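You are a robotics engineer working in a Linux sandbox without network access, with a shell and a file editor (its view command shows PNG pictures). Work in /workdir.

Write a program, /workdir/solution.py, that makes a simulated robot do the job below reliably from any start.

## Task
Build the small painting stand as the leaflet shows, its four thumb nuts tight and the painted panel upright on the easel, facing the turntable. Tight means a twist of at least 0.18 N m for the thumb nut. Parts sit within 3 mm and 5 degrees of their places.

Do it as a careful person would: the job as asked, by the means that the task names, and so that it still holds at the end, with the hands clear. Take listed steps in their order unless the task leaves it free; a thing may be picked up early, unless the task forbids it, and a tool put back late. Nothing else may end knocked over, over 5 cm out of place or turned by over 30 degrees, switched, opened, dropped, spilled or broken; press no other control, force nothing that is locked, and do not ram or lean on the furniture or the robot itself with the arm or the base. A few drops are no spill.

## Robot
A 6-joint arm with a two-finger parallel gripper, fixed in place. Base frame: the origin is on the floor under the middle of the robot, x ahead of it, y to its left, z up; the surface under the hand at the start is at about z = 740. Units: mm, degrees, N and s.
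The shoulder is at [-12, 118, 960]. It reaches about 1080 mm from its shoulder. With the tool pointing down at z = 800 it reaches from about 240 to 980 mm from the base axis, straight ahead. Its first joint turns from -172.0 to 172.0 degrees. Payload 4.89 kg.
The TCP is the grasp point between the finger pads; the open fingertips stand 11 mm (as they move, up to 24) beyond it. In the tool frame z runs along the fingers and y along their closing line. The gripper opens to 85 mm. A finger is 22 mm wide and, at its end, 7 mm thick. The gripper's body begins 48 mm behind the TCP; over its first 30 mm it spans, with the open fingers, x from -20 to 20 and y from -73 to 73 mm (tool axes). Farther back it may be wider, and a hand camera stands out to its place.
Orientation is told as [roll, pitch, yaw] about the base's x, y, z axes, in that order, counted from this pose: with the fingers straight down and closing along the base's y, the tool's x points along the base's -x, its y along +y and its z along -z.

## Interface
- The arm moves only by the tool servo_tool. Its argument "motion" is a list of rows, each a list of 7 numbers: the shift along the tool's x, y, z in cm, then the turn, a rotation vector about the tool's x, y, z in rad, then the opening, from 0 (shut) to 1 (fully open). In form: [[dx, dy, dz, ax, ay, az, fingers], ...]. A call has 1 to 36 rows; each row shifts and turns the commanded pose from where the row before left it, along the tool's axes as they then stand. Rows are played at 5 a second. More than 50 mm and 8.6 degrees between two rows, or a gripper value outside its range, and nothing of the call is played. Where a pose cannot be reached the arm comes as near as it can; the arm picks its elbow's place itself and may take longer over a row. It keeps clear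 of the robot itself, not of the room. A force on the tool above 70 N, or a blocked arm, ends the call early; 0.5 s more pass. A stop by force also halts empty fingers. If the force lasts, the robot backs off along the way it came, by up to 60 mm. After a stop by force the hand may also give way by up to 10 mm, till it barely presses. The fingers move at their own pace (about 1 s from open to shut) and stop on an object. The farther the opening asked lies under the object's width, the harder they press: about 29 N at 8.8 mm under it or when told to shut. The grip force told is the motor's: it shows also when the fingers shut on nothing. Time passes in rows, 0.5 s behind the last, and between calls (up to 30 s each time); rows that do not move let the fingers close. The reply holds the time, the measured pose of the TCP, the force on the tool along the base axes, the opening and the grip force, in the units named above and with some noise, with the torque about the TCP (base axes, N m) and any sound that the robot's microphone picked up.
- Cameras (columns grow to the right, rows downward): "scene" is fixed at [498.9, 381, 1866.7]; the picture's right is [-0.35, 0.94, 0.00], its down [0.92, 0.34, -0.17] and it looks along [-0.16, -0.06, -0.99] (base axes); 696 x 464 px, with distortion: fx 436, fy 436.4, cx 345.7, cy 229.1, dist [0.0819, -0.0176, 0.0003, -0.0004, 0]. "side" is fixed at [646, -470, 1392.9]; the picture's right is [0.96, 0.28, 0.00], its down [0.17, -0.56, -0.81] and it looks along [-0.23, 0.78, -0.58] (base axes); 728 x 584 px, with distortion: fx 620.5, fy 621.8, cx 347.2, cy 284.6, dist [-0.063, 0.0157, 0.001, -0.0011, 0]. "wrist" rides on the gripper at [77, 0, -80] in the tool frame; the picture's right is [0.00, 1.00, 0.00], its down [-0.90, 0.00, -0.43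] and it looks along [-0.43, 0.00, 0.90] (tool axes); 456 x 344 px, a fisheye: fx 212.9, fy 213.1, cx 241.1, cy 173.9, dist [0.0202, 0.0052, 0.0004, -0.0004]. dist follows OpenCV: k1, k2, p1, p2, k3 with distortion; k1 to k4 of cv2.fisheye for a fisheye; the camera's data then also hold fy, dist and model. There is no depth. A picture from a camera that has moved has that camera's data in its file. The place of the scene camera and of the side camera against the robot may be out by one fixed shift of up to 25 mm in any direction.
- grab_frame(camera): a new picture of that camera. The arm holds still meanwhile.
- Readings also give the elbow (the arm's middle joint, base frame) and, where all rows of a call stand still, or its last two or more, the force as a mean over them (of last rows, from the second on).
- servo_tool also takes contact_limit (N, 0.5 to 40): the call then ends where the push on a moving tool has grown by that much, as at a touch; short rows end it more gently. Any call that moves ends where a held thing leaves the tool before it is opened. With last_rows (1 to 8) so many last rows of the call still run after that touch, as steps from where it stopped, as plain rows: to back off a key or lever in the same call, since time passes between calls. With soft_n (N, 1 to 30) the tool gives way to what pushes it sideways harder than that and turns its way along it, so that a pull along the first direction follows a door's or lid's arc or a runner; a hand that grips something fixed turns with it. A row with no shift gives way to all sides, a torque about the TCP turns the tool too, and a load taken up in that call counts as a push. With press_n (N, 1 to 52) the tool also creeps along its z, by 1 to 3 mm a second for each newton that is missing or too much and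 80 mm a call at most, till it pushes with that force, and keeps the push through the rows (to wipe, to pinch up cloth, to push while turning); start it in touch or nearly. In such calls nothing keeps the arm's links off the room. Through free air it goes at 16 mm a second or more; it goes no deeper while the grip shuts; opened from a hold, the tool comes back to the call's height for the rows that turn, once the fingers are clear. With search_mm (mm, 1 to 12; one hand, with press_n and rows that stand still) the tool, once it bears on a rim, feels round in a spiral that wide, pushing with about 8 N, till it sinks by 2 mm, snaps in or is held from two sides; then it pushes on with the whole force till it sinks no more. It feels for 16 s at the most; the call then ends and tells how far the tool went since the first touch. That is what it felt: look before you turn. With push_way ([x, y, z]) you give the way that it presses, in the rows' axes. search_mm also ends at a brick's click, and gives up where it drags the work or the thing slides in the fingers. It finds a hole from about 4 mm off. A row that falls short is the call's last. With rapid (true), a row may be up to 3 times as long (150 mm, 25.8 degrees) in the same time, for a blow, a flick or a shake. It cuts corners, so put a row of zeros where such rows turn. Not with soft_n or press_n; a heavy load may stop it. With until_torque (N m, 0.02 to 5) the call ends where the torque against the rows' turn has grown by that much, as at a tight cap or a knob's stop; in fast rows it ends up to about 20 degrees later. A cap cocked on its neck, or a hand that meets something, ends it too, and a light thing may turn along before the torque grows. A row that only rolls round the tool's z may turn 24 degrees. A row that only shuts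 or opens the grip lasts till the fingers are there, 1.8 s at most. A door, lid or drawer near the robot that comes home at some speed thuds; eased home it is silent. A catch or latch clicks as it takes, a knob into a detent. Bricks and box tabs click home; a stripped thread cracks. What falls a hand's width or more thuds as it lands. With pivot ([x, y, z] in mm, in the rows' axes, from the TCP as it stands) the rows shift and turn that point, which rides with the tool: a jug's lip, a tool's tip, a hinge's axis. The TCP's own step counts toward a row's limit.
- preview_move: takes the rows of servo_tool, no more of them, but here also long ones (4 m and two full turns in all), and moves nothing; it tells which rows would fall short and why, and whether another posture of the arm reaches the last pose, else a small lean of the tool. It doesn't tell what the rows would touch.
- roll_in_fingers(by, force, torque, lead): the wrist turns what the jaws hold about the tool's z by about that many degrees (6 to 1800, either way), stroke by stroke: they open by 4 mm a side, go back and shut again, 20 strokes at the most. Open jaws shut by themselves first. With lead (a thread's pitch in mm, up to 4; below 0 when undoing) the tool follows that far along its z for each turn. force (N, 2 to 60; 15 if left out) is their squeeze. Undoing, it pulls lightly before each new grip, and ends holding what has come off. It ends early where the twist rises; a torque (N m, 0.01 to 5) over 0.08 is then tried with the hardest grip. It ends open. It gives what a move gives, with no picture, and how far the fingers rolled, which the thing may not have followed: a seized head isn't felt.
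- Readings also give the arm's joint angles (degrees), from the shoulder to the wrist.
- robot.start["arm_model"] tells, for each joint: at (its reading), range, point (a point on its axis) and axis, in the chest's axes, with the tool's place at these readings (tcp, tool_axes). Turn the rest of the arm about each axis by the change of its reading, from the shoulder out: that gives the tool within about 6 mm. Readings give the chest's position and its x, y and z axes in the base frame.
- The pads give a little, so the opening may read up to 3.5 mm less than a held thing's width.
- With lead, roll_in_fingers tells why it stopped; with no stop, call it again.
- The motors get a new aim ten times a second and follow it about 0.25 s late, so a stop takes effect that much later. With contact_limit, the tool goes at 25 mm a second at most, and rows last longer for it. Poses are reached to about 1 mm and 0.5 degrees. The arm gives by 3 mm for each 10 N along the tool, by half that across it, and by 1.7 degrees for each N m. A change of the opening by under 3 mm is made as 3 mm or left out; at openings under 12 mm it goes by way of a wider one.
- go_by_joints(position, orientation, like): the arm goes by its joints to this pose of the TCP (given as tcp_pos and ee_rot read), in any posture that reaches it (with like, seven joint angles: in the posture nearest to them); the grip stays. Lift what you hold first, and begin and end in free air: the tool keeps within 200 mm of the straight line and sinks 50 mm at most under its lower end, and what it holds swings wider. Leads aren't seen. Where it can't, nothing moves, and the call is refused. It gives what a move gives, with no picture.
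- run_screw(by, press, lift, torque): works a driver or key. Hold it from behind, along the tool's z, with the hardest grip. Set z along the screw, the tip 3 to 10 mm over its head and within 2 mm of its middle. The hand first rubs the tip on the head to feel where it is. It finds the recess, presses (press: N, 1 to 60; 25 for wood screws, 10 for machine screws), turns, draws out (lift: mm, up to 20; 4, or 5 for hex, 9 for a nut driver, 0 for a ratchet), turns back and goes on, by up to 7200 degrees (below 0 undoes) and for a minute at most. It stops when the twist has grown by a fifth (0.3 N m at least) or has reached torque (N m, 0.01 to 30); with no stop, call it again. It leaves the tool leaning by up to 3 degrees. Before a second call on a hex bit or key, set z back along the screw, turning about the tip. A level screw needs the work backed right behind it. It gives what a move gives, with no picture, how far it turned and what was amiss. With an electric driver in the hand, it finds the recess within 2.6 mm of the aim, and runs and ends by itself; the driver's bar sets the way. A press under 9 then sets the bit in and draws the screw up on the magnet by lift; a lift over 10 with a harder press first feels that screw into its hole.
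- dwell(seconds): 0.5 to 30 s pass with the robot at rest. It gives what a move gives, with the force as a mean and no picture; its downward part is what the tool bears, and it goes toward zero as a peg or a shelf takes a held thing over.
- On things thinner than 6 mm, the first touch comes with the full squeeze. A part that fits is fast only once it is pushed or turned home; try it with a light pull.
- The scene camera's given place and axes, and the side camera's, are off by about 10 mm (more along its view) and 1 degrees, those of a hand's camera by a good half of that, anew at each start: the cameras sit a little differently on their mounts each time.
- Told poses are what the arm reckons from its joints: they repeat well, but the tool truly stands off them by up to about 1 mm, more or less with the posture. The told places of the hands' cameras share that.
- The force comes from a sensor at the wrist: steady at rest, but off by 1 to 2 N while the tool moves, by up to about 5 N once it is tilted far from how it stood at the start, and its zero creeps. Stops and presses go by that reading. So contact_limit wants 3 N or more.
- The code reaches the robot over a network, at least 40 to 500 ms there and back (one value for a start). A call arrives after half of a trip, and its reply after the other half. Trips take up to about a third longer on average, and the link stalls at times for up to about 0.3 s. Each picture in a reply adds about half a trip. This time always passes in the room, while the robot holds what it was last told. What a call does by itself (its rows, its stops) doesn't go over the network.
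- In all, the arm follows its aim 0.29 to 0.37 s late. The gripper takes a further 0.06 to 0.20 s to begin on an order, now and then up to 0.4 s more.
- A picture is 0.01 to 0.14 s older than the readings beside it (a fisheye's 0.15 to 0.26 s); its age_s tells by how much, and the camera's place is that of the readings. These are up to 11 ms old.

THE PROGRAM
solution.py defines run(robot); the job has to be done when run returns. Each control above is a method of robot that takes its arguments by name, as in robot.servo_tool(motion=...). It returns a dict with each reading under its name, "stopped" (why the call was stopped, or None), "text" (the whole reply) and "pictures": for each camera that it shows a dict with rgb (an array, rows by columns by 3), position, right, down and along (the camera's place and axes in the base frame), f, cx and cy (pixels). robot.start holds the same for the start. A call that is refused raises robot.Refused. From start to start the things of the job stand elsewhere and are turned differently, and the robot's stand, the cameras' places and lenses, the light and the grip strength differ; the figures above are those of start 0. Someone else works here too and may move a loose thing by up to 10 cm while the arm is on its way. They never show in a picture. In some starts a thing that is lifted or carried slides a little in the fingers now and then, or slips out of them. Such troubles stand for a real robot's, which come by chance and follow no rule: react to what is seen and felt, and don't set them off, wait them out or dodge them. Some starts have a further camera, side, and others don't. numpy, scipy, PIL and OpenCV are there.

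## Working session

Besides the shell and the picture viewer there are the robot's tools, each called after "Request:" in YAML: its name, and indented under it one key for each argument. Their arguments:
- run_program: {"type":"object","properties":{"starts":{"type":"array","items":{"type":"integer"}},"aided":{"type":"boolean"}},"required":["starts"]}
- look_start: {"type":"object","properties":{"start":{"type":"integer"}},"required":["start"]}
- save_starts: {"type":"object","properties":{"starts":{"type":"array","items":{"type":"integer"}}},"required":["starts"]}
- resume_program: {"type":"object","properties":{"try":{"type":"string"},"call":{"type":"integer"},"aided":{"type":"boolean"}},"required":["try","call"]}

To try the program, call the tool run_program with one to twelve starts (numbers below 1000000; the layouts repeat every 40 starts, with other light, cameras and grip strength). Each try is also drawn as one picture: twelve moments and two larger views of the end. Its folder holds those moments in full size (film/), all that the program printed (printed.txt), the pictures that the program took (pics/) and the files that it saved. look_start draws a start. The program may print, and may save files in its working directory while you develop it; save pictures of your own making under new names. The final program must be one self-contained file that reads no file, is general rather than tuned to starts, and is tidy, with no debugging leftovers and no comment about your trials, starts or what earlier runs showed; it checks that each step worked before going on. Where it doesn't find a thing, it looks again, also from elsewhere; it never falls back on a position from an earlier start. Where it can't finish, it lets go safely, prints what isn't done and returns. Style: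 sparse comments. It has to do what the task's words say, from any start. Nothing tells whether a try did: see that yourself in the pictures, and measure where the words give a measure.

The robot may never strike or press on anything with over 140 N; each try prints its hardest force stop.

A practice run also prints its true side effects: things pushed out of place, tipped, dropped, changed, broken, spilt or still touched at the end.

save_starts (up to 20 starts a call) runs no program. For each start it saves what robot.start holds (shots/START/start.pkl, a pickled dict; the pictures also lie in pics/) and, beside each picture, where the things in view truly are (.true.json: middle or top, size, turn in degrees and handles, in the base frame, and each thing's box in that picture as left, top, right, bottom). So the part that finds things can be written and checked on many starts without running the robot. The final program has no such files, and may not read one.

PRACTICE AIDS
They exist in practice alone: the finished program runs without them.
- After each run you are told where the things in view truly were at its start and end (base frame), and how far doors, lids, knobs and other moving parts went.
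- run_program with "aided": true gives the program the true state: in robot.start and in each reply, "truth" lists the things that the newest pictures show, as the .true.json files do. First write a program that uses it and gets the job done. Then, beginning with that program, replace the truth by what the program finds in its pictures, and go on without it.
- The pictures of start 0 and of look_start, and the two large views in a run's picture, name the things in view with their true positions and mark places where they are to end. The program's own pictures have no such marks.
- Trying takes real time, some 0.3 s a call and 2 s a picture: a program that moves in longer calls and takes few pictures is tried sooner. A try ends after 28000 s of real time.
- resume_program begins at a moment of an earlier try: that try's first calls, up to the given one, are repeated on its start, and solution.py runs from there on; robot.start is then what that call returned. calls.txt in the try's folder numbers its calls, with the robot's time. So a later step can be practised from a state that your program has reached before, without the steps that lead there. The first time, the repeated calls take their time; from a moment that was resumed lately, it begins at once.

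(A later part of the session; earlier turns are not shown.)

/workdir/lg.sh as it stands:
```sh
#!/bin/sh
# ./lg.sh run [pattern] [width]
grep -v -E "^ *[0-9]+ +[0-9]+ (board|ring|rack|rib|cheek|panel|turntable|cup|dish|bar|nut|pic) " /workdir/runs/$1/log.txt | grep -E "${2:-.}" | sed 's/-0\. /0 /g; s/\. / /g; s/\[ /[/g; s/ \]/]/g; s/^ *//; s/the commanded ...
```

View /workdir/runs/030_start113/film.png

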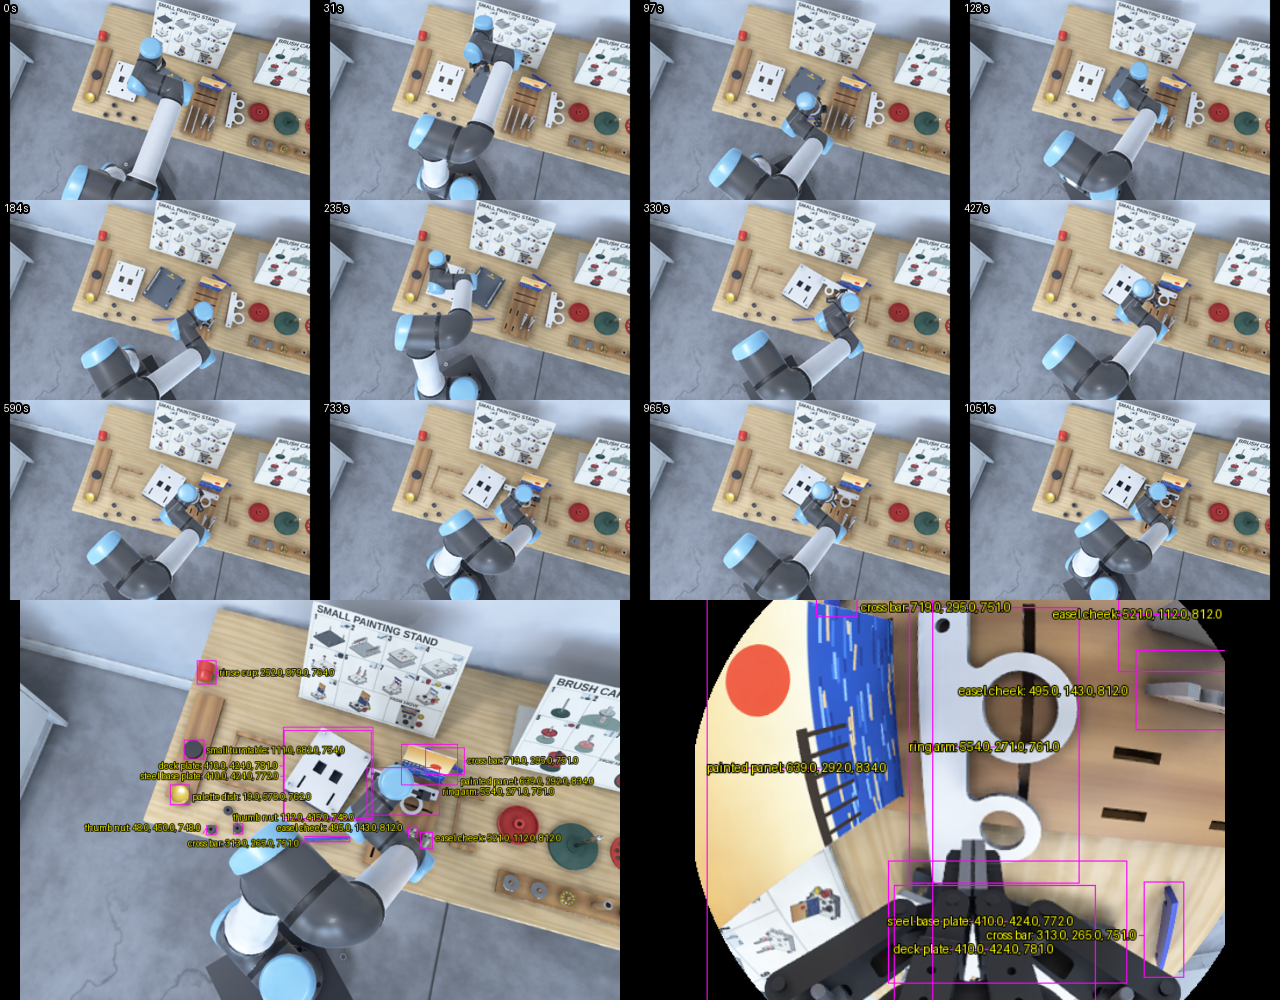

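```bash
cd /workdir && for r in runs/025_* runs/026_* runs/028_*; do n=$(basename $r); if grep -q Slipped $r/log.txt; then echo "== $n  $(tail -1 $r/printed.txt | cut -c1-80)"; ./lg.sh $n "TROUBLE|inspect| grip |pick|SOUND" 150 | grep -B2 -A2 Slipped | grep -v " grip "; fi; done | cut -c1-150
```

```text
== 025_start40  Stopped, as there is no room to grip the cheek. Not done: fitting 2 x cheek, fit
98   242 pick <[271.7 532.6 762.7 0 -0.1 -45.8] d[0 0.3 0.2 0 -0.1 0] e1.00 c0.87 s0.93 n427> 0.42 [0 2 11.9 180 0 90]
104   252 TROUBLE Slipped('it slipped out of the fingers')
112   270 inspect deck <[271.7 532.2 762.4 0 0 -46.3] d[0 0 0 0 0 -0.] e0.99 c0.86 s0.93 n1112>
116   283 pick <[271.6 532.1 762.4 0 -0.1 -46.3] d[-0.1 -0.1 0 0 0 0] e0.99 c0.87 s0.93 n415> 0.42 [0 2 11.9 180 0 90]
--
515  1184 pick <[600.4 108.1 758.5 0.1 0.1 -35.8] d[-0.1 0 0 0 0 0.1] e0.88 c0.79 s0.83 n162> 0.38 [0 9 118.2 180 0 90]
523  1198 TROUBLE Slipped('it slipped out of the fingers')
531  1218 inspect cheek <[567.4 131.1 758.5 -0.2 0 -35.7] d[0 0 0 0 0 0.] e0.72 c0.57 s0.65 n354>
534  1223 pick <[567.6 131.4 758.4 -0.3 0 -35.9] d[0.2 0.3 0 0 0 -0.2] e0.45 c0.32 s0.39 n182> 9.53 [17.6 6.7 82 172.9 29.8 -3.5]
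== 025_start44  The painting stand is built.
564  1303 pick <[518.3 677 740.7 -0.1 0 -53] d[-1 0.6 -0.1 0 0.1 0] e0.97 c0.71 s0.84 n134> 0.38 [0 0 32.2 180 0 0]
572  1316 TROUBLE Slipped('it slipped out of the fingers')
580  1332 inspect bar <[520.3 672.9 743.2 90 0 134.9] d[0 0 0 0 0 -0.1] e0.93 c0.72 s0.80 n290>
583  1342 pick <[519.7 672.2 743.3 90 0 134.9] d[-0.6 -0.7 0.1 0 0 0] e0.98 c0.78 s0.88 n131> 13.79 [64.2 23.1 11 90 0 -10]
--
741  1723 pick <[91.2 756.2 744.2 0 0 178.7] d[0 0.5 -0.3 0 0 0] e0.99 c0.62 s0.81 n94> 1.79 [0 0 33.4 180 0 90]
749  1738 TROUBLE Slipped('it slipped out of the fingers')
757  1752 inspect turntable <[91 756.6 743.9 0 0 0] d[0.2 0.2 -0.4 0 0 0] e0.88 c0.49 s0.54 n155>
761  1763 inspect turntable <[91.3 756.3 744.3 0 0 0.1] d[0.1 0.1 -0.4 0 0 0] e0.92 c0.54 s0.57 n188>
== 025_start47  Stopped, as there is no room to grip the panel. Not done: fitting 1 x panel.
615  1437 pick <[666.5 414.6 752.4 0 0 120.2] d[-0.1 -0.1 -0.1 0 0 0] e0.82 c0.64 s0.73 n89> 1.21 [0 0 29.8 180 0 90]
621  1449 TROUBLE Slipped('it slipped out of the fingers')
629  1463 inspect dish <[667.2 413.4 752.3 0 0 120] d[0 0.2 0 0 0 0] e0.76 c0.63 s0.70 n178>
632  1472 pick <[667.3 413 752.3 0 0 120] d[0.1 -0.4 0 0 0 0] e0.84 c0.64 s0.74 n89> 1.21 [0 0 29.8 180 0 90]
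--
678  1577 pick <[658.8 -229.8 745 3.7 -0.1 -90.5] d[-0.6 0 0 0 0.2 -0.6] e0.95 c0.83 s0.89 n177> 2.40 [0 0 174.2 180 0 180]
686  1591 TROUBLE Slipped('it slipped out of the fingers')
694  1606 inspect panel <[643.5 -230.2 759.4 -90 0 89.6] d[-0.1 0.2 -0.2 0 0 0] e1.00 c0.90 s0.93 n374>
698  1616 inspect panel <[643.7 -230.1 760 90 0 -90.4] d[-0.5 -0.1 -0.2 0 0 0.2] e0.96 c0.82 s0.87 n386>
== 025_start51  The painting stand is built.
43   112 pick <[516.4 255.5 757.6 0 0 -43.7] d[0.3 0.2 0 0 0 0] e0.99 c0.89 s0.94 n109> 0.10 [0 0 34.2 180 0 -90]
50   122 TROUBLE Slipped('it slipped out of the fingers')
58   136 inspect rib <[545.6 227.3 757.3 0 0 -43.9] d[-0.4 0.3 0.1 0 0 0] e0.80 c0.84 s0.82 n244>
61   143 pick <[545.3 227.5 757.3 0 0 136.2] d[-0.3 0.2 0 0 0 0.1] e1.00 c0.88 s0.94 n80> 2.36 [0 45 34.2 180 0 90]
== 026_start54  Stopped, as there is no room to grip the bar. Not done: fitting 1 x bar, fitting
113   261 pick <[555.7 121.7 759.4 0 0 -43.6] d[0.3 0.2 -0.3 0 0 -0.1] e0.97 c0.91 s0.94 n274> 3.65 [-0.5 78 18.2 180 0 -90] [608.8 178.4 777.8 -180 0
120   274 TROUBLE Slipped('it slipped out of the fingers')
128   289 inspect ring <[556.6 122.7 759.6 0 0 -43.8] d[0 0 0 0 0 -0.] e0.96 c0.83 s0.90 n708>
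132   300 inspect ring <[556.1 122.9 759.3 0 0 -43.8] d[0 0 0 0 0 0.] e0.96 c0.85 s0.91 n708>
--
205   443 pick <[181 858.4 739.4 0 0 165.1] d[0.2 -0.1 -0.2 0 0 0] e1.00 c0.55 s0.78 n106> 0.86 [0 0 28.3 180 0 90] [180.9 858.5 767.9 -180 0 -104.9] 
213   459 TROUBLE Slipped('it slipped out of the fingers')
222   485 inspect nut <[446.5 542.5 739.6 0 0 0.1] d[0.1 0.1 0.1 0 0 0] e0.91 c0.62 s0.77 n216>
226   496 inspect nut <[446.2 542.7 739.6 0 0 0] d[0 0 0 0 0 -0.] e0.94 c0.51 s0.72 n206>
== 026_start62  The painting stand is built.
613  1251 SOUND heard: thud stopped in row 18: the held thing left the tool; 
613  1251 TROUBLE Slipped('it slipped out of the fingers')
621  1266 inspect bar <[901.1 -33.9 740.3 0 0 172.2] d[0 0.1 0 0 0 0] e0.98 c0.77 s0.87 n270>
625  1279 inspect bar <[901.3 -33.6 740.8 0 0 172.3] d[0 0 0 0 0 -0.] e0.94 c0.55 s0.75 n277>
== 026_start76  The painting stand is built.
555  1306 inspect bar <[450.3 227.5 742.5 17.8 -0.2 -132.6] d[0.4 0.1 -1 7.3 17.8 -1.3] e0.89 c0.54 s0.69 n220>
558  1324 pick <[449.9 227.3 742.4 -17.8 0.2 47.1] d[-0.4 -0.1 -0.1 0 0 -0.3] e0.87 c0.55 s0.71 n133> 10.81 [0 0 43.2 180 0 180] [440.7 236.5 783.6 -1
562  1331 TROUBLE Slipped('it slipped out of the fingers')
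570  1346 inspect bar <[419.2 262.7 743.8 -90.4 0 -139.9] d[-0.4 0.8 -1.2 -15.1 -8 -1] e0.94 c0.60 s0.75 n271>
574  1364 inspect bar <[419.3 262.1 743.3 -90.3 0 -140] d[0 0 0 0 0 0.] e0.98 c0.77 s0.85 n259>
== 026_start85  The painting stand is built.
151   330 SOUND heard: thud stopped in row 18: the held thing left the tool; 
151   330 TROUBLE Slipped('it slipped out of the fingers')
159   347 inspect ring <[581 361.4 751.3 0 -22.1 -24.6] d[-2.2 0.5 11 -5.8 -12.5 0.1] e0.97 c0.85 s0.91 n706>
163   357 inspect ring <[581.1 361.2 751.5 0 -21.8 -24.7] d[0 0 0 0 0 0.] e0.93 c0.80 s0.86 n708>
== 026_start88  Stopped, as it does not go in. Not done: fitting 4 x nut, fitting 2 x cheek, fit
130   289 SOUND heard: thud stopped in row 15: the held thing left the tool; 
130   289 TROUBLE Slipped('it slipped out of the fingers')
138   303 inspect ring <[646.3 234.8 760.9 -4.3 11.3 21.1] d[-0.4 0.1 0.7 0 0.4 0.1] e0.95 c0.82 s0.89 n676>
142   315 inspect ring <[645.7 234.9 761.7 -3.5 11.3 21.5] d[0 0 0 0 0 -0.] e0.95 c0.75 s0.85 n695>
== 028_start66  The painting stand is built.
515  1106 pick <[720.1 150.1 757.4 -0.1 0 -47.3] d[-0.2 -0.3 -0.1 0 -0.1 -0.4] e0.95 c0.85 s0.90 n169> 0.20 [0 9 118.2 180 0 -90] [727.1 156.6 875.7 1
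523  1118 TROUBLE Slipped('it slipped out of the fingers')
531  1132 inspect cheek <[721.1 151.2 765.2 11.1 0 -46.2] d[-0.6 0 2 -0.4 -2.2 -2.2] e0.86 c0.76 s0.81 n373>
535  1150 inspect cheek <[721 151.2 765.2 10.9 0.1 -46.3] d[1.3 -1.3 0.1 1.4 1.5 0.3] e0.85 c0.78 s0.87 n372>
== 028_start70  The painting stand is built.
548  1279 pick <[536.1 68.7 758.1 -0.1 -0.1 -49.5] d[0.1 0.5 0 -0.1 0 0.1] e0.88 c0.82 s0.85 n175> 0.40 [0 9 118.2 180 0 90] [543 74.1 876.3 -180 0.1 
556  1292 TROUBLE Slipped('it slipped out of the fingers')
564  1306 inspect cheek <[559.9 60.9 758.8 179.8 90 151.1] d[-0.3 0.3 0.3 0 0 0.4] e0.84 c0.76 s0.78 n372>
568  1325 inspect cheek <[560.1 61.4 759.5 172.7 90 143.7] d[-0.3 0.1 0.5 0 0 -0.1] e0.77 c0.69 s0.71 n398>
```

```bash
cd /workdir && cat tmp/fails.py tmp/pics.py tmp/dev.py tmp/h9.py tmp/ed.py; cat src/b_parts.py src/f_room.py src/e_scan.py
```

```text
import sys,glob,cv2,numpy as np
ims=[]
for a in sys.argv[1:]:
    run,c=a.split(':'); run=run if '_' in run else '027_start'+run; c=int(c)
    calls=[int(l.split()[0]) for l in open(f'/workdir/runs/{run}/log.txt') if l.split()[2]=='pic']
    fs=sorted((f for f in glob.glob(f'/workdir/runs/{run}/pics/*_wrist.png') if '/000_' not in f),key=lambda f:int(f.split('/')[-1].split('_')[0]))
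    m=dict(zip(calls,fs)); c=min(m,key=lambda k:abs(k-c)); im=cv2.imread(m[c]); cv2.putText(im,f'{run[9:]}:{c}',(4,16),0,.6,(0,255,255),2); ims.append(im)
cols=3 if len(ims)>4 else min(2,len(ims))
while len(ims)%cols: ims.append(ims[0]*0)
cv2.imwrite('/workdir/tmp/a.png',np.vstack([np.hstack(ims[i:i+cols]) for i in range(0,len(ims),cols)]))
import sys,glob,cv2,numpy as np
run=sys.argv[1]; want=[int(a) for a in sys.argv[2:]]
calls=[int(l.split()[0]) for l in open(f'/workdir/runs/{run}/log.txt') if l.split()[2]=='pic']
fs=sorted((f for f in glob.glob(f'/workdir/runs/{run}/pics/*_wrist.png') if '/000_' not in f),key=lambda f:int(f.split('/')[-1].split('_')[0]))
m=dict(zip(calls,fs)); ims=[]
for c in want:
    c=min(m,key=lambda k:abs(k-c)); im=cv2.imread(m[c]); cv2.putText(im,str(c),(4,16),0,.6,(0,255,255),2); ims.append(im)
cols=min(3,len(ims)) if len(ims)!=4 else 2
while len(ims)%cols: ims.append(ims[0]*0)
cv2.imwrite('/workdir/tmp/a.png',np.vstack([np.hstack(ims[i:i+cols]) for i in range(0,len(ims),cols)]))
import pickle,glob,sys,os,json
src=''.join(open(f).read() for f in sorted(glob.glob('/workdir/src/[a-y]_*.py')))
exec(compile(src,'lib','exec'),globals())
np.set_printoptions(suppress=True,precision=2,linewidth=170)
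def P6_(T):
    e=Rotation.from_matrix(T[:3,:3]).as_euler('xyz',degrees=True); return np.r_[T[:3,3],e].round(2)
def draw(view,items,k=3,crop=None,raw=False):
    im=cv2.resize(view.rgb[:,:,::-1],None,fx=k,fy=k,interpolation=cv2.INTER_CUBIC)
    pts=[]
    for kind,T in items:
        m=view.match(kind,T,1.5,[(SHAPES[a],b) for a,b in items if b is not T])
        if not len(m.P): continue
        uv=view.project(apply(T,m.P)); pts.append(uv)
        for u,w,o in zip(uv,m.weight,m.off):
            if not raw: cv2.circle(im,tuple(np.round(((u+.5)*k-.5)*16).astype(int).tolist()),14,(0,200,0) if w>0.2 and abs(o)<.8 else (0,0,255),-1,cv2.LINE_AA,4)
    if crop and pts:
        c=(np.vstack(pts).min(0)+np.vstack(pts).max(0))/2*k
        im=cv2.getRectSubPix(im,crop,(float(c[0]),float(c[1])))
    return im
def sheet(ims,cols,name='/workdir/tmp/a.png'):
    ims=list(ims)
    while len(ims)%cols: ims.append(ims[0]*0)
    cv2.imwrite(name,np.vstack([np.hstack(ims[i:i+cols]) for i in range(0,len(ims),cols)]))
def load_survey(i):
    s=pickle.load(open(f'/workdir/shots/{i}/start.pkl','rb'))
    pics,base=pickle.load(open(f'/workdir/runs/015_start{i}/survey.pkl','rb'))
    m=Mount(); m.offsets=[np.zeros(3)]; views=[View(p,m,85) for p in pics]
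    if os.path.exists(f'/workdir/tmp/room{i}.pkl'):
        items,table,m.fix=pickle.load(open(f'/workdir/tmp/room{i}.pkl','rb')); m.doubt=2
    else: items=None
    return s,views,base,items
def load_run(run,ck=0,src=None):
    d=pickle.load(open(f'/workdir/runs/{src or run}/ck{ck}.pkl','rb')); m=Mount(cv2.imread(f'/workdir/runs/{run}/pics/000_wrist.png')[:,:,::-1]); m.offsets,m.fix,m.doubt,m.gain=d['mount']
    calls=[int(l.split()[0]) for l in open(f'/workdir/runs/{run}/log.txt') if l.split()[2]=='pic']
    fs=sorted((f for f in glob.glob(f'/workdir/runs/{run}/pics/*_wrist.json') if '/000_' not in f),key=lambda f:int(f.split('/')[-1].split('_')[0])); pics={}
    for c,f in zip(calls,fs):
        p=json.load(open(f)); p['rgb']=cv2.imread(f[:-4]+'png')[:,:,::-1].copy(); pics[c]=p
    return d,m,pics
def room_of(d):
    r=Room(d['table']); r.spots=d['spots']
    for k,T,s in d['things']: r.add(k,T).seat=STEPS[s[0]] if s else None
    A=r.all('wall')[0].pose; q=r.spots[:,:2]@A[:2,:2]
    r.top=d.get('top') or (A[:2,:2],q.min(0)-35,np.r_[q[:,0].max()+35,A[:2,3]@A[:2,1]-25])
    return r
__name__='x'
exec(open('/workdir/tmp/f2.py').read())
import re
def p6pose(s):
    v=[float(x) for x in s.split()]; return pose(v[:3],Rotation.from_euler('xyz',v[3:],degrees=True).as_matrix())
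def case(a):
    k,call=a.split(':'); run=k if '_' in k else '027_start'+k; k=int(run.split('start')[1])
    R.start=pickle.load(open(f'/workdir/shots/{k%40}/start.pkl','rb')); arm=Arm(R)
    L=open(f'/workdir/runs/{run}/log.txt').read(); m=re.search(rf'^ *{call} +\d+ inspect (\w+) <\[([^\]]*)\]',L,re.M); kind=m[1]
    ck=re.findall(r'STEP (\d+)',L[:m.start()])[-1]
    room=room_of(pickle.load(open(f'/workdir/runs/{run}/ck{ck}.pkl','rb'))); T=p6pose(m[2])
    loose=[t for t in room.all(kind) if not t.seat]
    th=min(loose,key=lambda t:np.linalg.norm(t.pose[:3,3]-T[:3,3])) if loose else room.add(kind,T); th.pose=T
    step=[s for s in STEPS if s.kind==kind and not any(t.seat is s for t in room.things)][0]
    return arm,room,th,step
if sys.argv[0].endswith('h9.py'):
  for a in sys.argv[1:]:
    arm,room,th,step=case(a); src=Access(arm,room,th,sources(th))
    ok=[g for g in np.flatnonzero(np.isfinite(src.costs.min(1))) if src.best(g)[1]]
    print(a,th.kind,P6_(th.pose),'grips',len(ok),'stations',[len(s) for s in stations(room,th)],flush=True)
    chain(arm,room,th,step)
def sub(f,a,b):
    f='/workdir/src/'+f+('' if f.endswith('.py') else '.py')
    s=open(f).read(); assert a in s,(f,a[:70]); open(f,'w').write(s.replace(a,b,1))
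def swap(f,start,end,new):
    f='/workdir/src/'+f+('' if f.endswith('.py') else '.py'); s=open(f).read(); i=s.index(start); j=s.index(end,i+1) if end else len(s)
    open(f,'w').write(s[:i]+new+s[j:])


# ---------------------------------------------------------------- the kit
# The stand's frame lies on top of the base plate, with its front towards -y.

CORNERS = [(sx * 70, sy * 90) for sx in (1, -1) for sy in (1, -1)]
DECK_TOP, RING_TOP = 34, 40
THREAD, STUD = 6, 13  # how far the thread and the stud stand above a nut's seat
NUT_SEATS = [(x, y, RING_TOP if x > 0 else DECK_TOP) for x, y in CORNERS]
CHEEK_Y, EASEL_LEAN = 62.0, 12.0

RIB_OUTLINE = [(-72, 0), (-60, 0), (-60, -3.5), (-58.5, -5), (-31.5, -5), (-30, -3.5), (-30, 0), (30, 0),
               (30, -3.5), (31.5, -5), (58.5, -5), (60, -3.5), (60, 0), (72, 0), (72, 26), (-72, 26)]
CHEEK_OUTLINE = [(-40, 0), (-17, 0), (-17, -11), (-16, -12), (22, -12), (23, -11), (23, 0), (40, 0), (40, 48),
                 (34, 48), (32.2, 46), (32.2, 38), (25.6, 38), (25.6, 46), (23.8, 48), (21, 48), (21, 120),
                 (15.6, 120), (13.8, 118), (13.8, 110), (7.2, 110), (7.2, 118), (5.4, 120), (0, 120), (-24.2, 10),
                 (-29.5, 10), (-30.7, 24), (-33.9, 27), (-40, 24)]
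CHEEK_HOLES = [(1.7, 24), (3.7, 46), (5.7, 68), (7.7, 90), (10.5, 113), (28.9, 41), (-27, 13)]  # with its notches
BAR_OUTLINE = [(-62, 0), (-53.5, 0), (-51.3, 4), (-51.3, 10), (-44.7, 10), (-44.7, 4), (-42.5, 0), (42.5, 0),
               (44.7, 4), (44.7, 10), (51.3, 10), (51.3, 4), (53.5, 0), (62, 0), (62, 22), (-62, 22)]
RING_OUTLINE = ([(-16, -102), (15, -102), (15, -66), (18, -63), (22, -62)] + arc(46, -40, 32, -132, 132)
                + [(20, -18), (15, -14), (15, 13), (19, 16)] + arc(40, 40, 26, -128, 128)
                + [(19, 63), (15, 67), (15, 102), (-16, 102)])

SHAPES = {
    'base': Plate([rounded(85, 105, 6)] + [rectangle(x, y / 2, 3.3, 15.5) for x, y in CORNERS],
                  -8, 0, face_edges=True),
    'deck': Plate([rounded(85, 105, 6), arc(0, -58, 6.4)] + [arc(x, y, 4.6) for x, y in CORNERS]
                  + [rectangle(s * 26, 2, 14, 18) for s in (1, -1)]
                  + [rectangle(s * 48, 65, 3.3, 20.5) for s in (1, -1)], -8, 0, face_edges=True),
    'ring': Plate([RING_OUTLINE, arc(0, 90, 4.6), arc(0, -90, 4.6), arc(46, -40, 21.5), arc(40, 40, 15.4)],
                  -6, 0, face_edges=True),
    'rib': Plate([RIB_OUTLINE], -3, 3, (Y, Z, X)),
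    'cheek': Plate([CHEEK_OUTLINE], -3, 3, (Y, Z, X)),
    'bar': Plate([BAR_OUTLINE], -3, 3, (X, Z, -Y)),
    'panel': Plate([rectangle(0, 89, 63.5, 89)], -2, 2, (X, Z, -Y)),
    'nut': Turned([(4, 0), (9, 0), (9, 4), (12.9, 4), (12.9, 16), (4, 16)]),
    'cup': Turned([(0, 0), (18, 0), (21, 4), (21, 26), (24.9, 26), (24.9, 52), (0, 52)]),
    'dish': Turned([(0, 0), (13, 0), (15, 2), (15, 6), (25.5, 6), (25.5, 19), (0, 19)]),
    'turntable': Turned([(0, 0), (4.8, 0), (6, 1.2), (6, 8), (27, 8), (27, 20), (0, 20)]),
    'stud': Turned([(0, -DECK_TOP), (4, -DECK_TOP), (4, STUD), (0, STUD)]),
    'rack': Plate([rectangle(0, 0, 78, 152)] + [rectangle(0, y, 62.5, 3.3) for y in (42, 82)], -18, 0,
                  face_edges=True, step=4),
    'board': Plate([rectangle(0, 0, 43, 162)], -12, 0, face_edges=True, step=4),
    'deck rest': Plate([[(-75, -82), (75, -82), (75, -70), (-65, -70), (-65, 68), (75, 68), (75, 82), (-75, 82)]],
                       -22, -9, step=20),
    'ring rest': Plate([[(-36, -82), (48, -82), (48, -64), (-25, -64), (-25, 68), (48, 68), (48, 82), (-36, 82)]],
                       -20, -11, step=20),
    'leaflet': Plate([rectangle(0, 151.5, 220, 151.5)], -1, 1, (X, Z, -Y), step=8),
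    'wall': Plate([rectangle(0, 50, 900, 50)], 0, 900, step=200),
}


# ---------------------------------------------------------------- what stands on the table

class Trouble(Exception):
    """A step didn't go as planned."""


class Thing:
    def __init__(self, kind, T):
        self.kind, self.shape, self.pose = kind, SHAPES[kind], T
        self.seat, self.tries, self.failed_grips = None, 0, []

    @property
    def middle(self):
        return apply(self.pose, self.shape.middle)


class Room:
    def __init__(self, table):
        self.table, self.top, self.things, self.spots = table, None, [], np.zeros((0, 3))

    def add(self, kind, T):
        self.things.append(Thing(kind, T))
        return self.things[-1]

    def all(self, *kinds):
        return [thing for thing in self.things if thing.kind in kinds]

    def solids(self, *without):
        things = [thing for thing in self.things if thing not in without]
        return ([(thing.shape, thing.pose) for thing in things]
                + [(SHAPES['stud'], thing.pose @ pose(p)) for thing in things if thing.kind == 'base'
                   for p in NUT_SEATS])

    def sway(self, *without):
        """Where the panel may have rocked to in its slot of the rack."""
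        return [(thing.shape, levelled(thing.pose) @ pose(R=turn(X, lean))) for thing in self.all('panel')
                if thing not in without and not thing.seat and thing.pose[2, 2] > 0.98 for lean in (-5, 5)]

    def over_table(self, P, margin=0):
        axes, low, high = self.top
        return ((P[..., :2] @ axes > low + margin) & (P[..., :2] @ axes < high - margin)).all(-1)

    def floor(self, p, *without):
        """The height of what a small thing at p would stand on."""
        tops = [thing.pose[2, 3] for thing in self.all('base', 'deck', 'rack', 'board') if thing not in without
                and (np.abs(apply(inv(thing.pose), p)[:2]) < thing.shape.high[:2]).all()]
        return max(tops, default=self.table)


class Obstacles:
    def __init__(self, solids, table=-np.inf):
        self.solids, self.table = [(shape, inv(T)) for shape, T in solids], table
        corners = [apply(T, list(itertools.product(*zip(shape.low, shape.high)))) for shape, T in solids]
        self.low = np.array([c.min(0) for c in corners]).reshape(-1, 3)
        self.high = np.array([c.max(0) for c in corners]).reshape(-1, 3)

    def gap(self, P, limit=25.0):
        """The least distance of the points from any obstacle, up to limit."""
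        gap = min(limit, P[:, 2].min() - self.table)
        near = ((self.low < P.max(0) + limit) & (self.high > P.min(0) - limit)).all(1)
        for k in np.flatnonzero(near):
            shape, to_shape = self.solids[k]
            q, pad = apply(to_shape, P), max(gap, 0)
            q = q[((q > shape.low - pad) & (q < shape.high + pad)).all(1)]
            if len(q):
                gap = min(gap, shape.distance(q).min())
        return gap


# ---------------------------------------------------------------- searching the table

UPRIGHT, INVERTED, ON_SIDE = np.eye(3), turn(X, 180), turn(X, 90)
RESTS = {'rib': [UPRIGHT, turn(Y, 90), turn(Y, -90), INVERTED], 'cheek': [turn(Y, 90), turn(Y, -90)],
         'bar': [UPRIGHT, ON_SIDE, INVERTED], 'panel': [ON_SIDE, ON_SIDE.T], 'ring': [UPRIGHT, INVERTED],
         'leaflet': [turn(X, -30)]}
RESTS.update({kind: [UPRIGHT, ON_SIDE, INVERTED] for kind in ('nut', 'cup', 'dish', 'turntable')})


def resting(kind, R, x, y, floor):
    """The pose of a part turned by R, its middle over (x, y) and its lowest point on the floor."""
    shape = SHAPES[kind]
    middle = R @ shape.middle
    return pose((x - middle[0], y - middle[1], floor - (shape.P @ R[2]).min()), R)


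class Chart:
    """The views' colours, laid out on level planes round a centre."""

    def __init__(self, views, centre, reach, cell=2.0):
        self.views, self.cell, self.layers = views, cell, {}
        steps = np.arange(-reach, reach + 1, cell)
        self.grid = np.dstack(np.meshgrid(centre[0] + steps, centre[1] + steps))

    def layer(self, colour, z):
        if (colour, z) not in self.layers:
            P = np.dstack([self.grid, np.full(self.grid.shape[:2], z)])
            total = count = 0
            for view in self.views:
                uv = view.project(P)
                seen = sample(view.clear, uv / 4)
                total, count = total + seen * sample(view.maps[colour], uv), count + seen
            self.layers[colour, z] = total / np.maximum(count, 0.5), np.minimum(2 * count, 1)
        return self.layers[colour, z]

    def stencil(self, kind, T):
        """What the part covers as seen from above, and a band round that."""
        shape = SHAPES[kind]
        half = int((shape.radius + 14) / self.cell)
        steps = np.arange(-half, half + 1) * self.cell
        heights = apply(T, shape.P)[:, 2]
        P = np.stack(np.meshgrid(steps, steps, np.linspace(heights.min() + 1, heights.max() - 1, 7)), -1)
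        inside = (shape.distance(apply(inv(T), P)).min(-1) < 0.5).astype(np.uint8)
        away = cv2.distanceTransform(1 - inside, cv2.DIST_L2, 3) * self.cell
        return inside.astype(np.float32), ((away > 4) & (away < 13)).astype(np.float32)

    def peaks(self, kind, R, floor, count, stencils=None, height=None, colour=None):
        """The places and turns where the part's outline suits the colours best, as (score, pose)."""
        shape, T = SHAPES[kind], resting(kind, R, 0, 0, floor)
        value, seen = self.layer(colour or COLOURS[kind], round(height or apply(T, shape.middle)[2]))
        stencils = stencils or self.stencil(kind, T)
        half = len(stencils[0]) // 2
        turns = 1 if shape.round and abs(R[2, 2]) > 0.9 else int(np.clip(shape.radius / 2, 8, 36)) * 2
        best, best_yaw = np.zeros_like(value), np.zeros_like(value)
        for yaw in np.arange(turns) * 360 / turns:
            spin = cv2.getRotationMatrix2D((half, half), -yaw, 1)
            inside, band = (cv2.warpAffine(s, spin, s.shape) for s in stencils)
            kernel = inside / inside.sum() - band / band.sum()
            score = cv2.filter2D(value - 0.5 * seen, -1, kernel, borderType=cv2.BORDER_CONSTANT)
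            best_yaw[score > best] = yaw
            best = np.maximum(best, score)
        found = []
        for _ in range(count):
            row, column = np.unravel_index(np.argmax(best), best.shape)
            if best[row, column] < 0.18:
                break
            found.append((best[row, column], level(*self.grid[row, column], 0, best_yaw[row, column]) @ T))
            cv2.circle(best, (int(column), int(row)), int(max(16, shape.radius / 3) / self.cell), 0, -1)
        return found
```

```bash
cd /workdir && for s in 128; do echo == $s; ./lg.sh 030_start$s "STEP|TROUBLE|DROP|inspect|drag|candidate|SOUND|aside|pick|grip|check|pinch|touch|stand" 250 | awk '/DROP/{f=1} f' | head -90; done;  ./lg.sh 030_start128 "STEP|TROUBLE|stand" 150 | awk '/DROP/{exit} 1' | head -40
```

```text
== 128
330   785 DROP panel 2 31 [557.9 279.4 977.9 3.9 -0.2 -45.2]
331   786 TROUBLE Slipped('dropped')
339   804 inspect panel <[422.7 146.7 760.5 -90 0 -45.4] d[0.5 0.2 -0.2 0 0 0.2] e0.87 c0.80 s0.82 n508>
343   826 inspect panel <[549.7 271 760.3 90 0 -45.4] d[1.5 0.3 -0.4 0 0 0.3] e0.90 c0.71 s0.78 n467>
347   833 inspect panel <[548.8 272.4 760.4 90 0 -45.2] d[-0.6 0.5 -0.3 0 0 0.2] e0.80 c0.80 s0.78 n508>
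347   833 drag [485.7 209.7 786.5 180 0 44.8] [21.1 -21.3 0]
351   855 touch [485.4 209.5 785.8 -179.9 0 45] [-1 -0.2 0]
353   857 dragged [487.1 207.7 786.1 -179.9 0.1 45] [-0.4 -0.8 0] stopped in row 2: the force on the tool changed by as much as was asked; the commanded pose now lies on the row's line, as far along as the tool got
360   867 inspect panel <[549.3 271.3 760.3 90 0 -45.2] d[0 0.1 -0.5 0 0 0.1] e0.95 c0.85 s0.88 n386>
360   867 drag [486.2 208.6 786.4 180 0 44.8] [21.1 -21.3 0]
364   890 touch [486.3 208.7 785.8 179.9 0.1 44.7] [-1 -0.1 0.3]
366   892 dragged [490.1 204.7 785.8 179.9 0.1 44.7] [-0.4 -0.9 -0.1] stopped in row 2: the force on the tool changed by as much as was asked; the commanded pose now lies on the row's line, as far along as the tool got
373   909 inspect panel <[549.9 271.4 760.4 90 0 -45.1] d[-0.5 -0.5 -0.3 0 0 0.1] e0.79 c0.81 s0.78 n508>
373   909 drag [486.9 208.6 786.5 180 0 44.9] [21.2 -21.2 0]
377   934 touch [486.7 208.1 785.9 179.9 -0.2 44.9] [-0.8 -0.2 -0.2]
379   936 dragged [491.6 204 785.9 180 -0.2 44.8] [-0.4 -0.6 -0.2] stopped in row 3: the force on the tool changed by as much as was asked; the commanded pose now lies on the row's line, as far along as the tool got
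386   946 inspect panel <[550.2 270.8 760.3 90 0 -45.2] d[0.2 -0.3 -0.5 0 0 0] e0.90 c0.83 s0.84 n430>
386   946 drag [487 208.1 786.4 180 0 44.8] [21.1 -21.3 0]
390   966 touch [486.6 208.4 785.8 -179.8 0 44.8] [-1 -0.1 -0.4]
392   969 dragged [491.7 204.2 785.9 -179.8 0 44.8] [-0.3 -0.5 -0.7] stopped in row 3: the force on the tool changed by as much as was asked; the commanded pose now lies on the row's line, as far along as the tool got
399   986 inspect panel <[550.6 270.9 760.3 90 0 -45.1] d[-0.5 -0.8 -0.4 0 0 0.1] e0.82 c0.76 s0.77 n479>
399   986 drag [487.6 208.1 786.4 180 0 44.9] [21.2 -21.2 0]
403  1012 touch [487.1 207.7 785.8 180 0 44.8] [-0.8 -0.2 -0.2]
405  1015 dragged [490.8 203.9 785.7 180 0.1 44.8] [-0.4 -0.3 -0.4] stopped in row 2: the force on the tool changed by as much as was asked; the commanded pose now lies on the row's line, as far along as the tool got
412  1031 inspect panel <[551.6 271.2 759 90 0 -45.3] d[-0.1 -0.2 -0.1 0 0 -0.1] e0.97 c0.84 s0.89 n381>
412  1031 TROUBLE Trouble('no grip suits it')
414  1036 STEP 8 end cpu 330.93
35    88 STEP 0 rib cpu 51.82
51   126 stand base <[341.7 416.8 750.5 0 0 174.8] d[0.4 0 -0.5 0 0 0] e0.98 c0.76 s0.87 n259>
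56   134 stand base <[341.7 417.1 750.3 0 0 174.8] d[0.2 0.2 -0.7 0 0 0] e0.97 c0.80 s0.89 n324>
56   134 STEP 1 rib cpu 63.73
74   165 stand base <[341 417.1 751.2 0 0 174.9] d[-0.6 0.2 0.2 0 0 0] e0.77 c0.68 s0.73 n139>
80   174 stand base <[341.6 417.3 751.4 0 0 174.9] d[0.3 0.3 0.5 0 0 0] e0.85 c0.77 s0.81 n196>
80   174 STEP 2 deck cpu 68.00
98   205 stand base <[341.4 416.5 750.3 0 0 174.8] d[-0.1 -0.7 -0.7 0 0 0] e0.88 c-0.04 s0.42 n41>
103   216 STEP 3 cheek cpu 70.77
121   254 stand deck <[341.6 417 784.6 0 0 174.9] d[-0.6 -0.3 -0.4 0 0 0] e0.96 c0.88 s0.92 n447>
126   262 stand deck <[341.8 416.7 784.3 0 0 174.9] d[-0.1 -0.4 -0.7 0 0 0] e0.96 c0.82 s0.89 n481>
126   262 STEP 4 cheek cpu 78.97
144   293 stand deck <[341.6 417.2 784.3 0 0 174.8] d[-0.3 0.2 -0.7 0 0 -0.1] e0.87 c0.78 s0.83 n385>
149   301 stand deck <[341.6 417 784.2 0 0 174.9] d[-0.1 -0.1 -0.8 0 0 0] e0.90 c0.79 s0.85 n418>
149   301 STEP 5 bar cpu 81.54
167   356 stand deck <[341.6 417 784.9 0 0 175] d[0 0 -0.1 0 0 0.1] e0.97 c0.84 s0.91 n392>
172   365 stand deck <[341.7 417.2 784.7 0 0 175] d[0.1 0.2 -0.3 0 0 0] e0.95 c0.82 s0.88 n444>
172   365 STEP 6 bar cpu 102.00
234   508 stand deck <[341.6 417.2 784.6 0 0 175] d[0 0 -0.4 0 0 0] e0.95 c0.84 s0.90 n432>
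239   518 stand deck <[341.1 416.5 784.6 0 0 174.8] d[-0.6 -0.6 -0.4 0 0 -0.2] e0.92 c0.84 s0.88 n425>
239   518 STEP 7 panel cpu 137.22
255   593 TROUBLE Trouble('the fingers met something')
274   632 TROUBLE Trouble('the grip missed it')
292   684 TROUBLE Trouble('the grip missed it')
331   786 TROUBLE Slipped('dropped')
412  1031 TROUBLE Trouble('no grip suits it')
414  1036 STEP 8 end cpu 330.93
```

View /workdir/runs/030_start128/film.png

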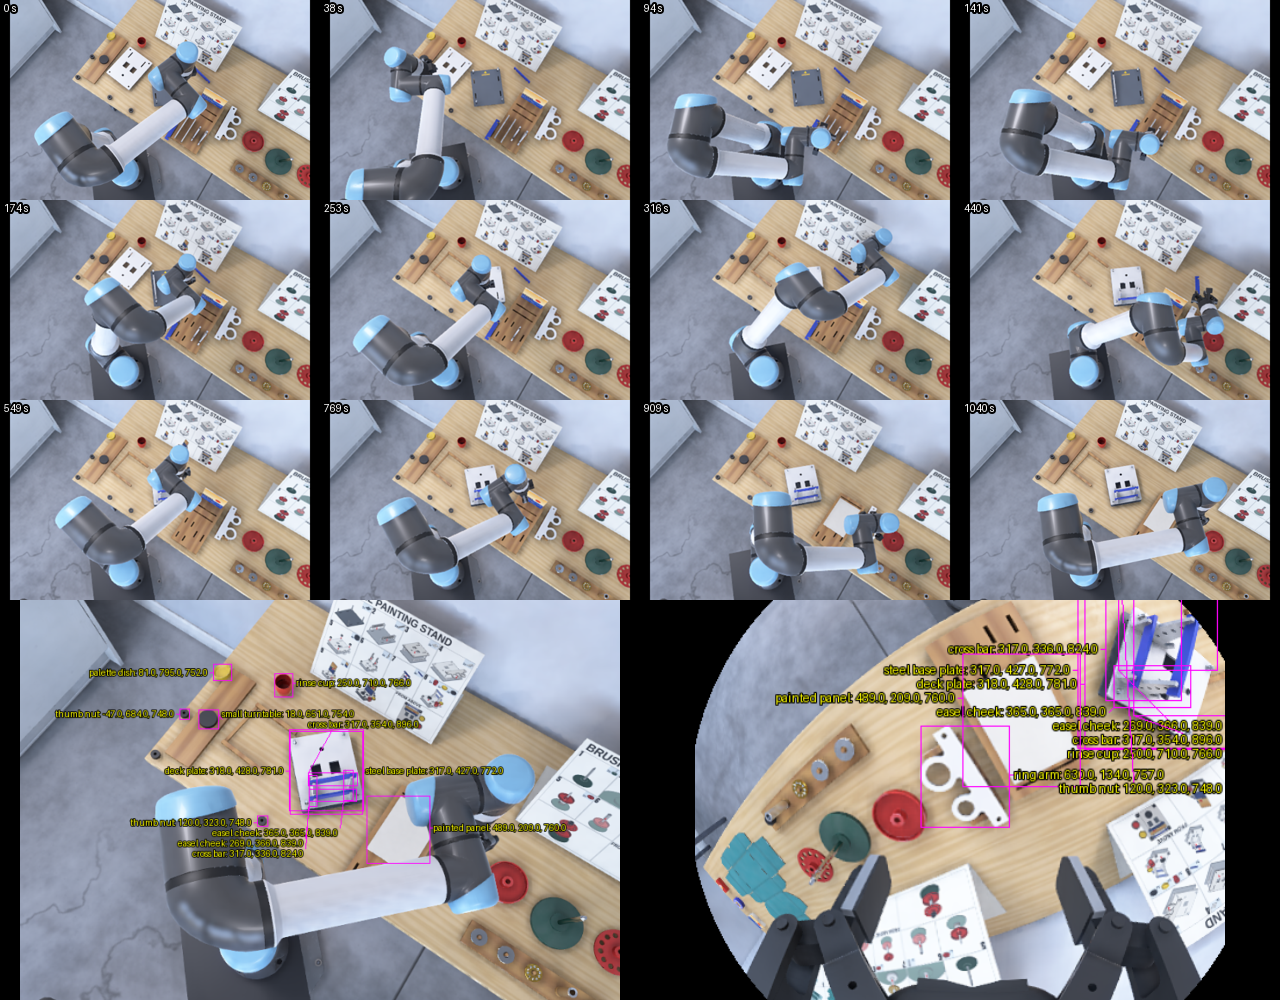

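```bash
cd /workdir && ./lg.sh 030_start128 "." 330 | awk '$1>=172 && $1<=331'; sed -n 240,262p runs/030_start128/calls.txt | cut -c1-200
```

```text
172   365 stand deck <[341.7 417.2 784.7 0 0 175] d[0.1 0.2 -0.3 0 0 0] e0.95 c0.82 s0.88 n444>
172   365 check bar <[333.8 326.5 812.9 -0.2 -0.9 175] d[0.3 -0.1 -0.1 0.3 0.9 0] e0.97 c0.84 s0.90 n131> [-0.5 0.2 -2.2 0.1 -0.4 0.1]
172   365 STEP 6 bar cpu 102.00
178   375 inspect bar <[326.4 169.7 743.3 90 0 -133.9] d[-0.2 -0.1 -0.3 0 0 0] e0.92 c0.59 s0.73 n254>
181   393 pick <[326.3 169.7 743.1 -90 0 46.3] d[-0.1 -0.1 -0.2 0 0 0.2] e0.94 c0.67 s0.81 n103> 12.71 [-55.8 -23.1 11 90 0 -170] [279.8 137.1 766.3 -180 -10 -133.9] False [741.7 343.2 743.5 -90 0 76.1]
186   401 grip 21.80 36.90 [-0.2 0.6 0.7] [-0.5 0.3 0.6 0.1 0.1 -0.2]
190   409 hold <[741.6 343.3 762.5 -90.1 0.1 76.3] d[0.1 0.1 0 0 0 0] e0.99 c0.77 s0.88 n16> <[741.6 343.4 762 -90.1 0.4 76.3] d[-0.1 0.1 0.2 0 0.3 0] e0.99 c0.76 s0.88 n16> [0 0.5 0.1 0 0 0.3]
191   411 entry False 3.95 [0.5 -3.9 -0.2 0 -0.1 0] [-0.7 0.2 0.5]
192   413 down True 0.25 [0.4 -0.3 -0.4 -0.1 -0.1 0] [-0.2 0.4 1.2] [-0.1 -0.1 0]
200   428 inspect bar <[742.6 343.6 743.4 90 0 -104.2] d[0.1 0 -0.2 0 0 0] e0.97 c0.56 s0.74 n286>
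203   440 pick <[741.9 344.2 743.2 -90 0 75.8] d[-0.8 0.6 -0.2 0 0 0] e0.93 c0.83 s0.88 n150> 12.55 [-18.4 -19.9 11 -90 0 -50] [727.5 328.5 763.3 180 -50 75.8] False [485.9 223.7 813.7 -58.1 90 -103.3]
208   448 grip 21.80 36.90 [0.9 -1.1 1.7] [0.4 -0.1 -1 0 0 -0.1]
212   458 hold <[485.7 224.9 839.7 -119.2 89.8 -164.8] d[-0.1 0 0 0 0 0.1] e0.89 c0.67 s0.78 n62> <[486.5 225.5 838.3 104.3 89.1 58.7] d[-2.2 -0.1 -1.3 -0.1 -1 0.2] e0.90 c0.69 s0.80 n62> [1.3 1.1 0.1 0.1 0.2 1]
213   460 entry False 11.13 [-11.1 0.5 -0.7 0.4 0.1 -0.1] [-0.2 -0.1 -1.1]
214   463 down True -0.47 [0.4 0.7 -0.8 0.4 0.1 0.1] [-0.3 0.1 0.2] [0.1 0 0]
222   475 inspect bar <[486 224.4 813.2 164.9 89.9 119.2] d[0 0 -0.1 0 0 0] e0.86 c0.68 s0.75 n256>
225   494 pick <[485.8 224.3 813.2 -153.6 -89.8 -72.1] d[-0.2 -0.1 0 0 0 0.1] e0.90 c0.84 s0.87 n138> 6.80 [6.2 0 31.1 180 20 0] [507.8 202.1 819.4 179.9 -70.1 134.4] False [335.3 344.9 885 0 0 175]
230   501 grip 5.90 36.10 [4.2 -1.7 1.3] [0 -0.2 0.1 0 0 0.1]
234   508 hold <[334.4 344.3 923.7 0.2 0.1 175] d[0.6 -0.4 0 0 0 0.1] e0.93 c0.91 s0.92 n59> <[335.1 344.3 920.9 0.2 -1.3 175] d[-1 -0.4 -0.7 0 1.4 0] e0.94 c0.92 s0.93 n59> [-0.2 0.3 -3 0 -1.4 0]
234   508 stand deck <[341.6 417.2 784.6 0 0 175] d[0 0 -0.4 0 0 0] e0.95 c0.84 s0.90 n432>
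235   510 entry False 23.52 [0.4 0.2 23.5 -0.1 0.2 0.1] [-1.1 0.7 -0.3]
236   515 down True -2.08 [-0.3 0.1 -2.1 -0.1 0.2 0.1] [-1 0.8 -0.5] [-0.1 -0.1 0]
239   518 stand deck <[341.1 416.5 784.6 0 0 174.8] d[-0.6 -0.6 -0.4 0 0 -0.2] e0.92 c0.84 s0.88 n425>
239   518 check bar <[334.6 344.4 885 -0.1 -0.4 175] d[0.2 0.1 0 0.2 0.4 0.2] e0.97 c0.88 s0.93 n130> [-1.1 -0.6 -2.1 -0.1 0.2 0.3]
239   518 STEP 7 panel cpu 137.22
245   530 inspect panel <[371.6 517.8 784.9 90 0 -5] d[0 -0.2 0.3 0 0 0] e0.91 c0.83 s0.85 n216>
245   530 paint [371.6 517.8 784.9 90 0 -5] -3.07
245   530 paint [356 340.4 784.9 90 0 175] -2.15
245   530 paint [371.6 517.8 784.9 -90 0 175] -24.94
245   530 paint [356 340.4 784.9 -90 0 -5] 0.47
249   554 inspect panel <[355.6 342.5 784.7 -90.5 -1.2 -5.2] d[0 0 0 0 0 -0.] e0.72 c0.64 s0.66 n349>
249   554 paint [355.6 342.5 784.7 -90.5 -1.2 -5.2] 5.00
249   554 paint [371.9 519.7 783.2 -89.5 1.2 174.8] -39.27
249   554 paint [355.6 342.5 784.7 90.5 1.2 174.8] -0.02
249   554 paint [371.9 519.7 783.2 89.5 -1.2 -5.2] -1.80
252   587 pick <[353 341.8 785.1 -90.5 -1.2 -6] d[-1.4 -0.8 0.4 0 0 -0.8] e0.43 c0.40 s0.41 n202> 11.55 [25 0 179.2 180 0 180] [391.3 482.9 893.1 -127 1.2 174.8] True [337.9 381 795.4 -12 0 174.8]
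254   591 touch [-0.2 -0.3 -17.8 -0.2 0.1 -0.2] [1.1 3 1.3]
255   593 TROUBLE Trouble('the fingers met something')
263   608 inspect panel <[355.4 341.8 780 -90 0 -5.3] d[-0.2 0 -0.8 0 0 0] e0.87 c0.88 s0.71 n153>
263   608 paint [355.4 341.8 780 -90 0 -5.3] -18.70
263   608 paint [371.9 519.1 780 -90 0 174.7] -20.44
263   608 paint [355.4 341.8 780 90 0 174.7] -0.05
263   608 paint [371.9 519.1 780 90 0 -5.3] -1.77
266   617 pick <[353.8 342.1 779.9 90 0 174.4] d[-1.2 0.2 -0.2 0 0 -0.2] e0.96 c0.15 s0.56 n57> 11.64 [-21.7 0 178.9 180 10 0] [391.4 494.1 869.5 -119.6 5 -176.6] True [337.9 381 795.4 -12 0 174.8]
270   624 pinch 19.90 37.20 [1.4 7.9 4] [-0.6 0.4 0]
272   628 grip 9.80 36.60 [-1.5 -2.9 -9.5] [1.4 1.8 4.6 1.4 -0.1 0.5]
274   632 TROUBLE Trouble('the grip missed it')
281   647 inspect panel <[251.3 448.3 779.6 90 0 87.7] d[-0.7 -0.5 -2.5 0 0 -0.2] e0.85 c0.49 s0.63 n196>
281   647 paint [251.3 448.3 779.6 90 0 87.7] -1.49
281   647 paint [429.2 441.2 779.6 90 0 -92.3] -1.24
281   647 paint [251.3 448.3 779.6 -90 0 -92.3] -18.47
281   647 paint [429.2 441.2 779.6 -90 0 87.7] -18.23
284   668 pick <[432 440.9 779.8 90 0 -92.7] d[2.9 0.4 0.3 0 0 -0.4] e0.71 c0.66 s0.69 n58> 9.41 [-6.2 0 187.1 180 -20 0] [280.1 453.4 892.2 -125.3 -11.9 -108.5] True [337.9 381 795.4 -12 0 174.8]
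288   675 pinch 18.30 36.50 [-5.9 0.7 -0.2] [0 -0.7 -0.3]
290   680 grip 8.60 36.30 [0.7 -1.6 -13.5] [-0.5 1.1 2.9 -0.7 -0.2 1.2]
292   684 TROUBLE Trouble('the grip missed it')
299   703 inspect panel <[429.7 447.7 787 90 0 -89.8] d[-0.8 1.9 0 0 0 1.4] e0.07 c-0.00 s0.01 n472>
315   738 candidate panel <[557.8 279.4 745.3 3.5 0.2 -45.5] d[-1.5 -2.1 -0.2 1.2 -0.9 -0.3] e0.87 c0.59 s0.73 n553>
319   755 inspect panel <[558.5 279.4 745.1 3.8 -0.2 -45.3] d[-0.1 0.2 -0.2 -0.1 -0.5 0.1] e0.80 c0.31 s0.75 n376>
319   755 paint [558.5 279.4 745.1 3.8 -0.2 -45.3] 18.66
319   755 paint [549.6 271.7 922.7 176.2 0.2 134.7] -35.60
319   755 paint [558.5 279.4 745.1 -3.8 0.2 134.7] -0.01
319   755 paint [549.6 271.7 922.7 -176.2 -0.2 -45.3] -1.78
322   774 pick <[557.5 280.2 745 3.6 -0.2 -45.3] d[-0.8 0.9 0 -0.1 0.1 0.1] e0.99 c0.78 s0.89 n228> 2.39 [0 0 174.2 180 0 0] [549.8 271.8 918.9 -176.2 -0.2 -45.3] False [337.9 381 795.4 -12 0 174.8]
327   781 grip 3.90 33.00 [-1.5 -0.7 0.1] [-0.1 -1.4 0.1 -0.1 0.1 -0.1]
330   785 SOUND heard: thud
330   785 DROP panel 2 31 [557.9 279.4 977.9 3.9 -0.2 -45.2]
331   786 TROUBLE Slipped('dropped')
240 520.6 s go_by_joints
241 522.8 s servo_tool
242 524.5 s servo_tool
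243 524.5 s grab_frame
244 529.8 s servo_tool
245 529.9 s grab_frame
246 549.0 s servo_tool
247 549.1 s grab_frame
248 554.4 s servo_tool
249 554.5 s grab_frame
250 580.2 s servo_tool
251 587.4 s servo_tool
252 587.5 s grab_frame
253 589.6 s servo_tool
254 591.1 s servo_tool
255 592.6 s servo_tool
256 593.9 s servo_tool
257 597.0 s servo_tool
258 598.9 s go_by_joints
259 601.6 s servo_tool
260 603.1 s servo_tool
261 603.2 s grab_frame
262 608.1 s servo_tool
```

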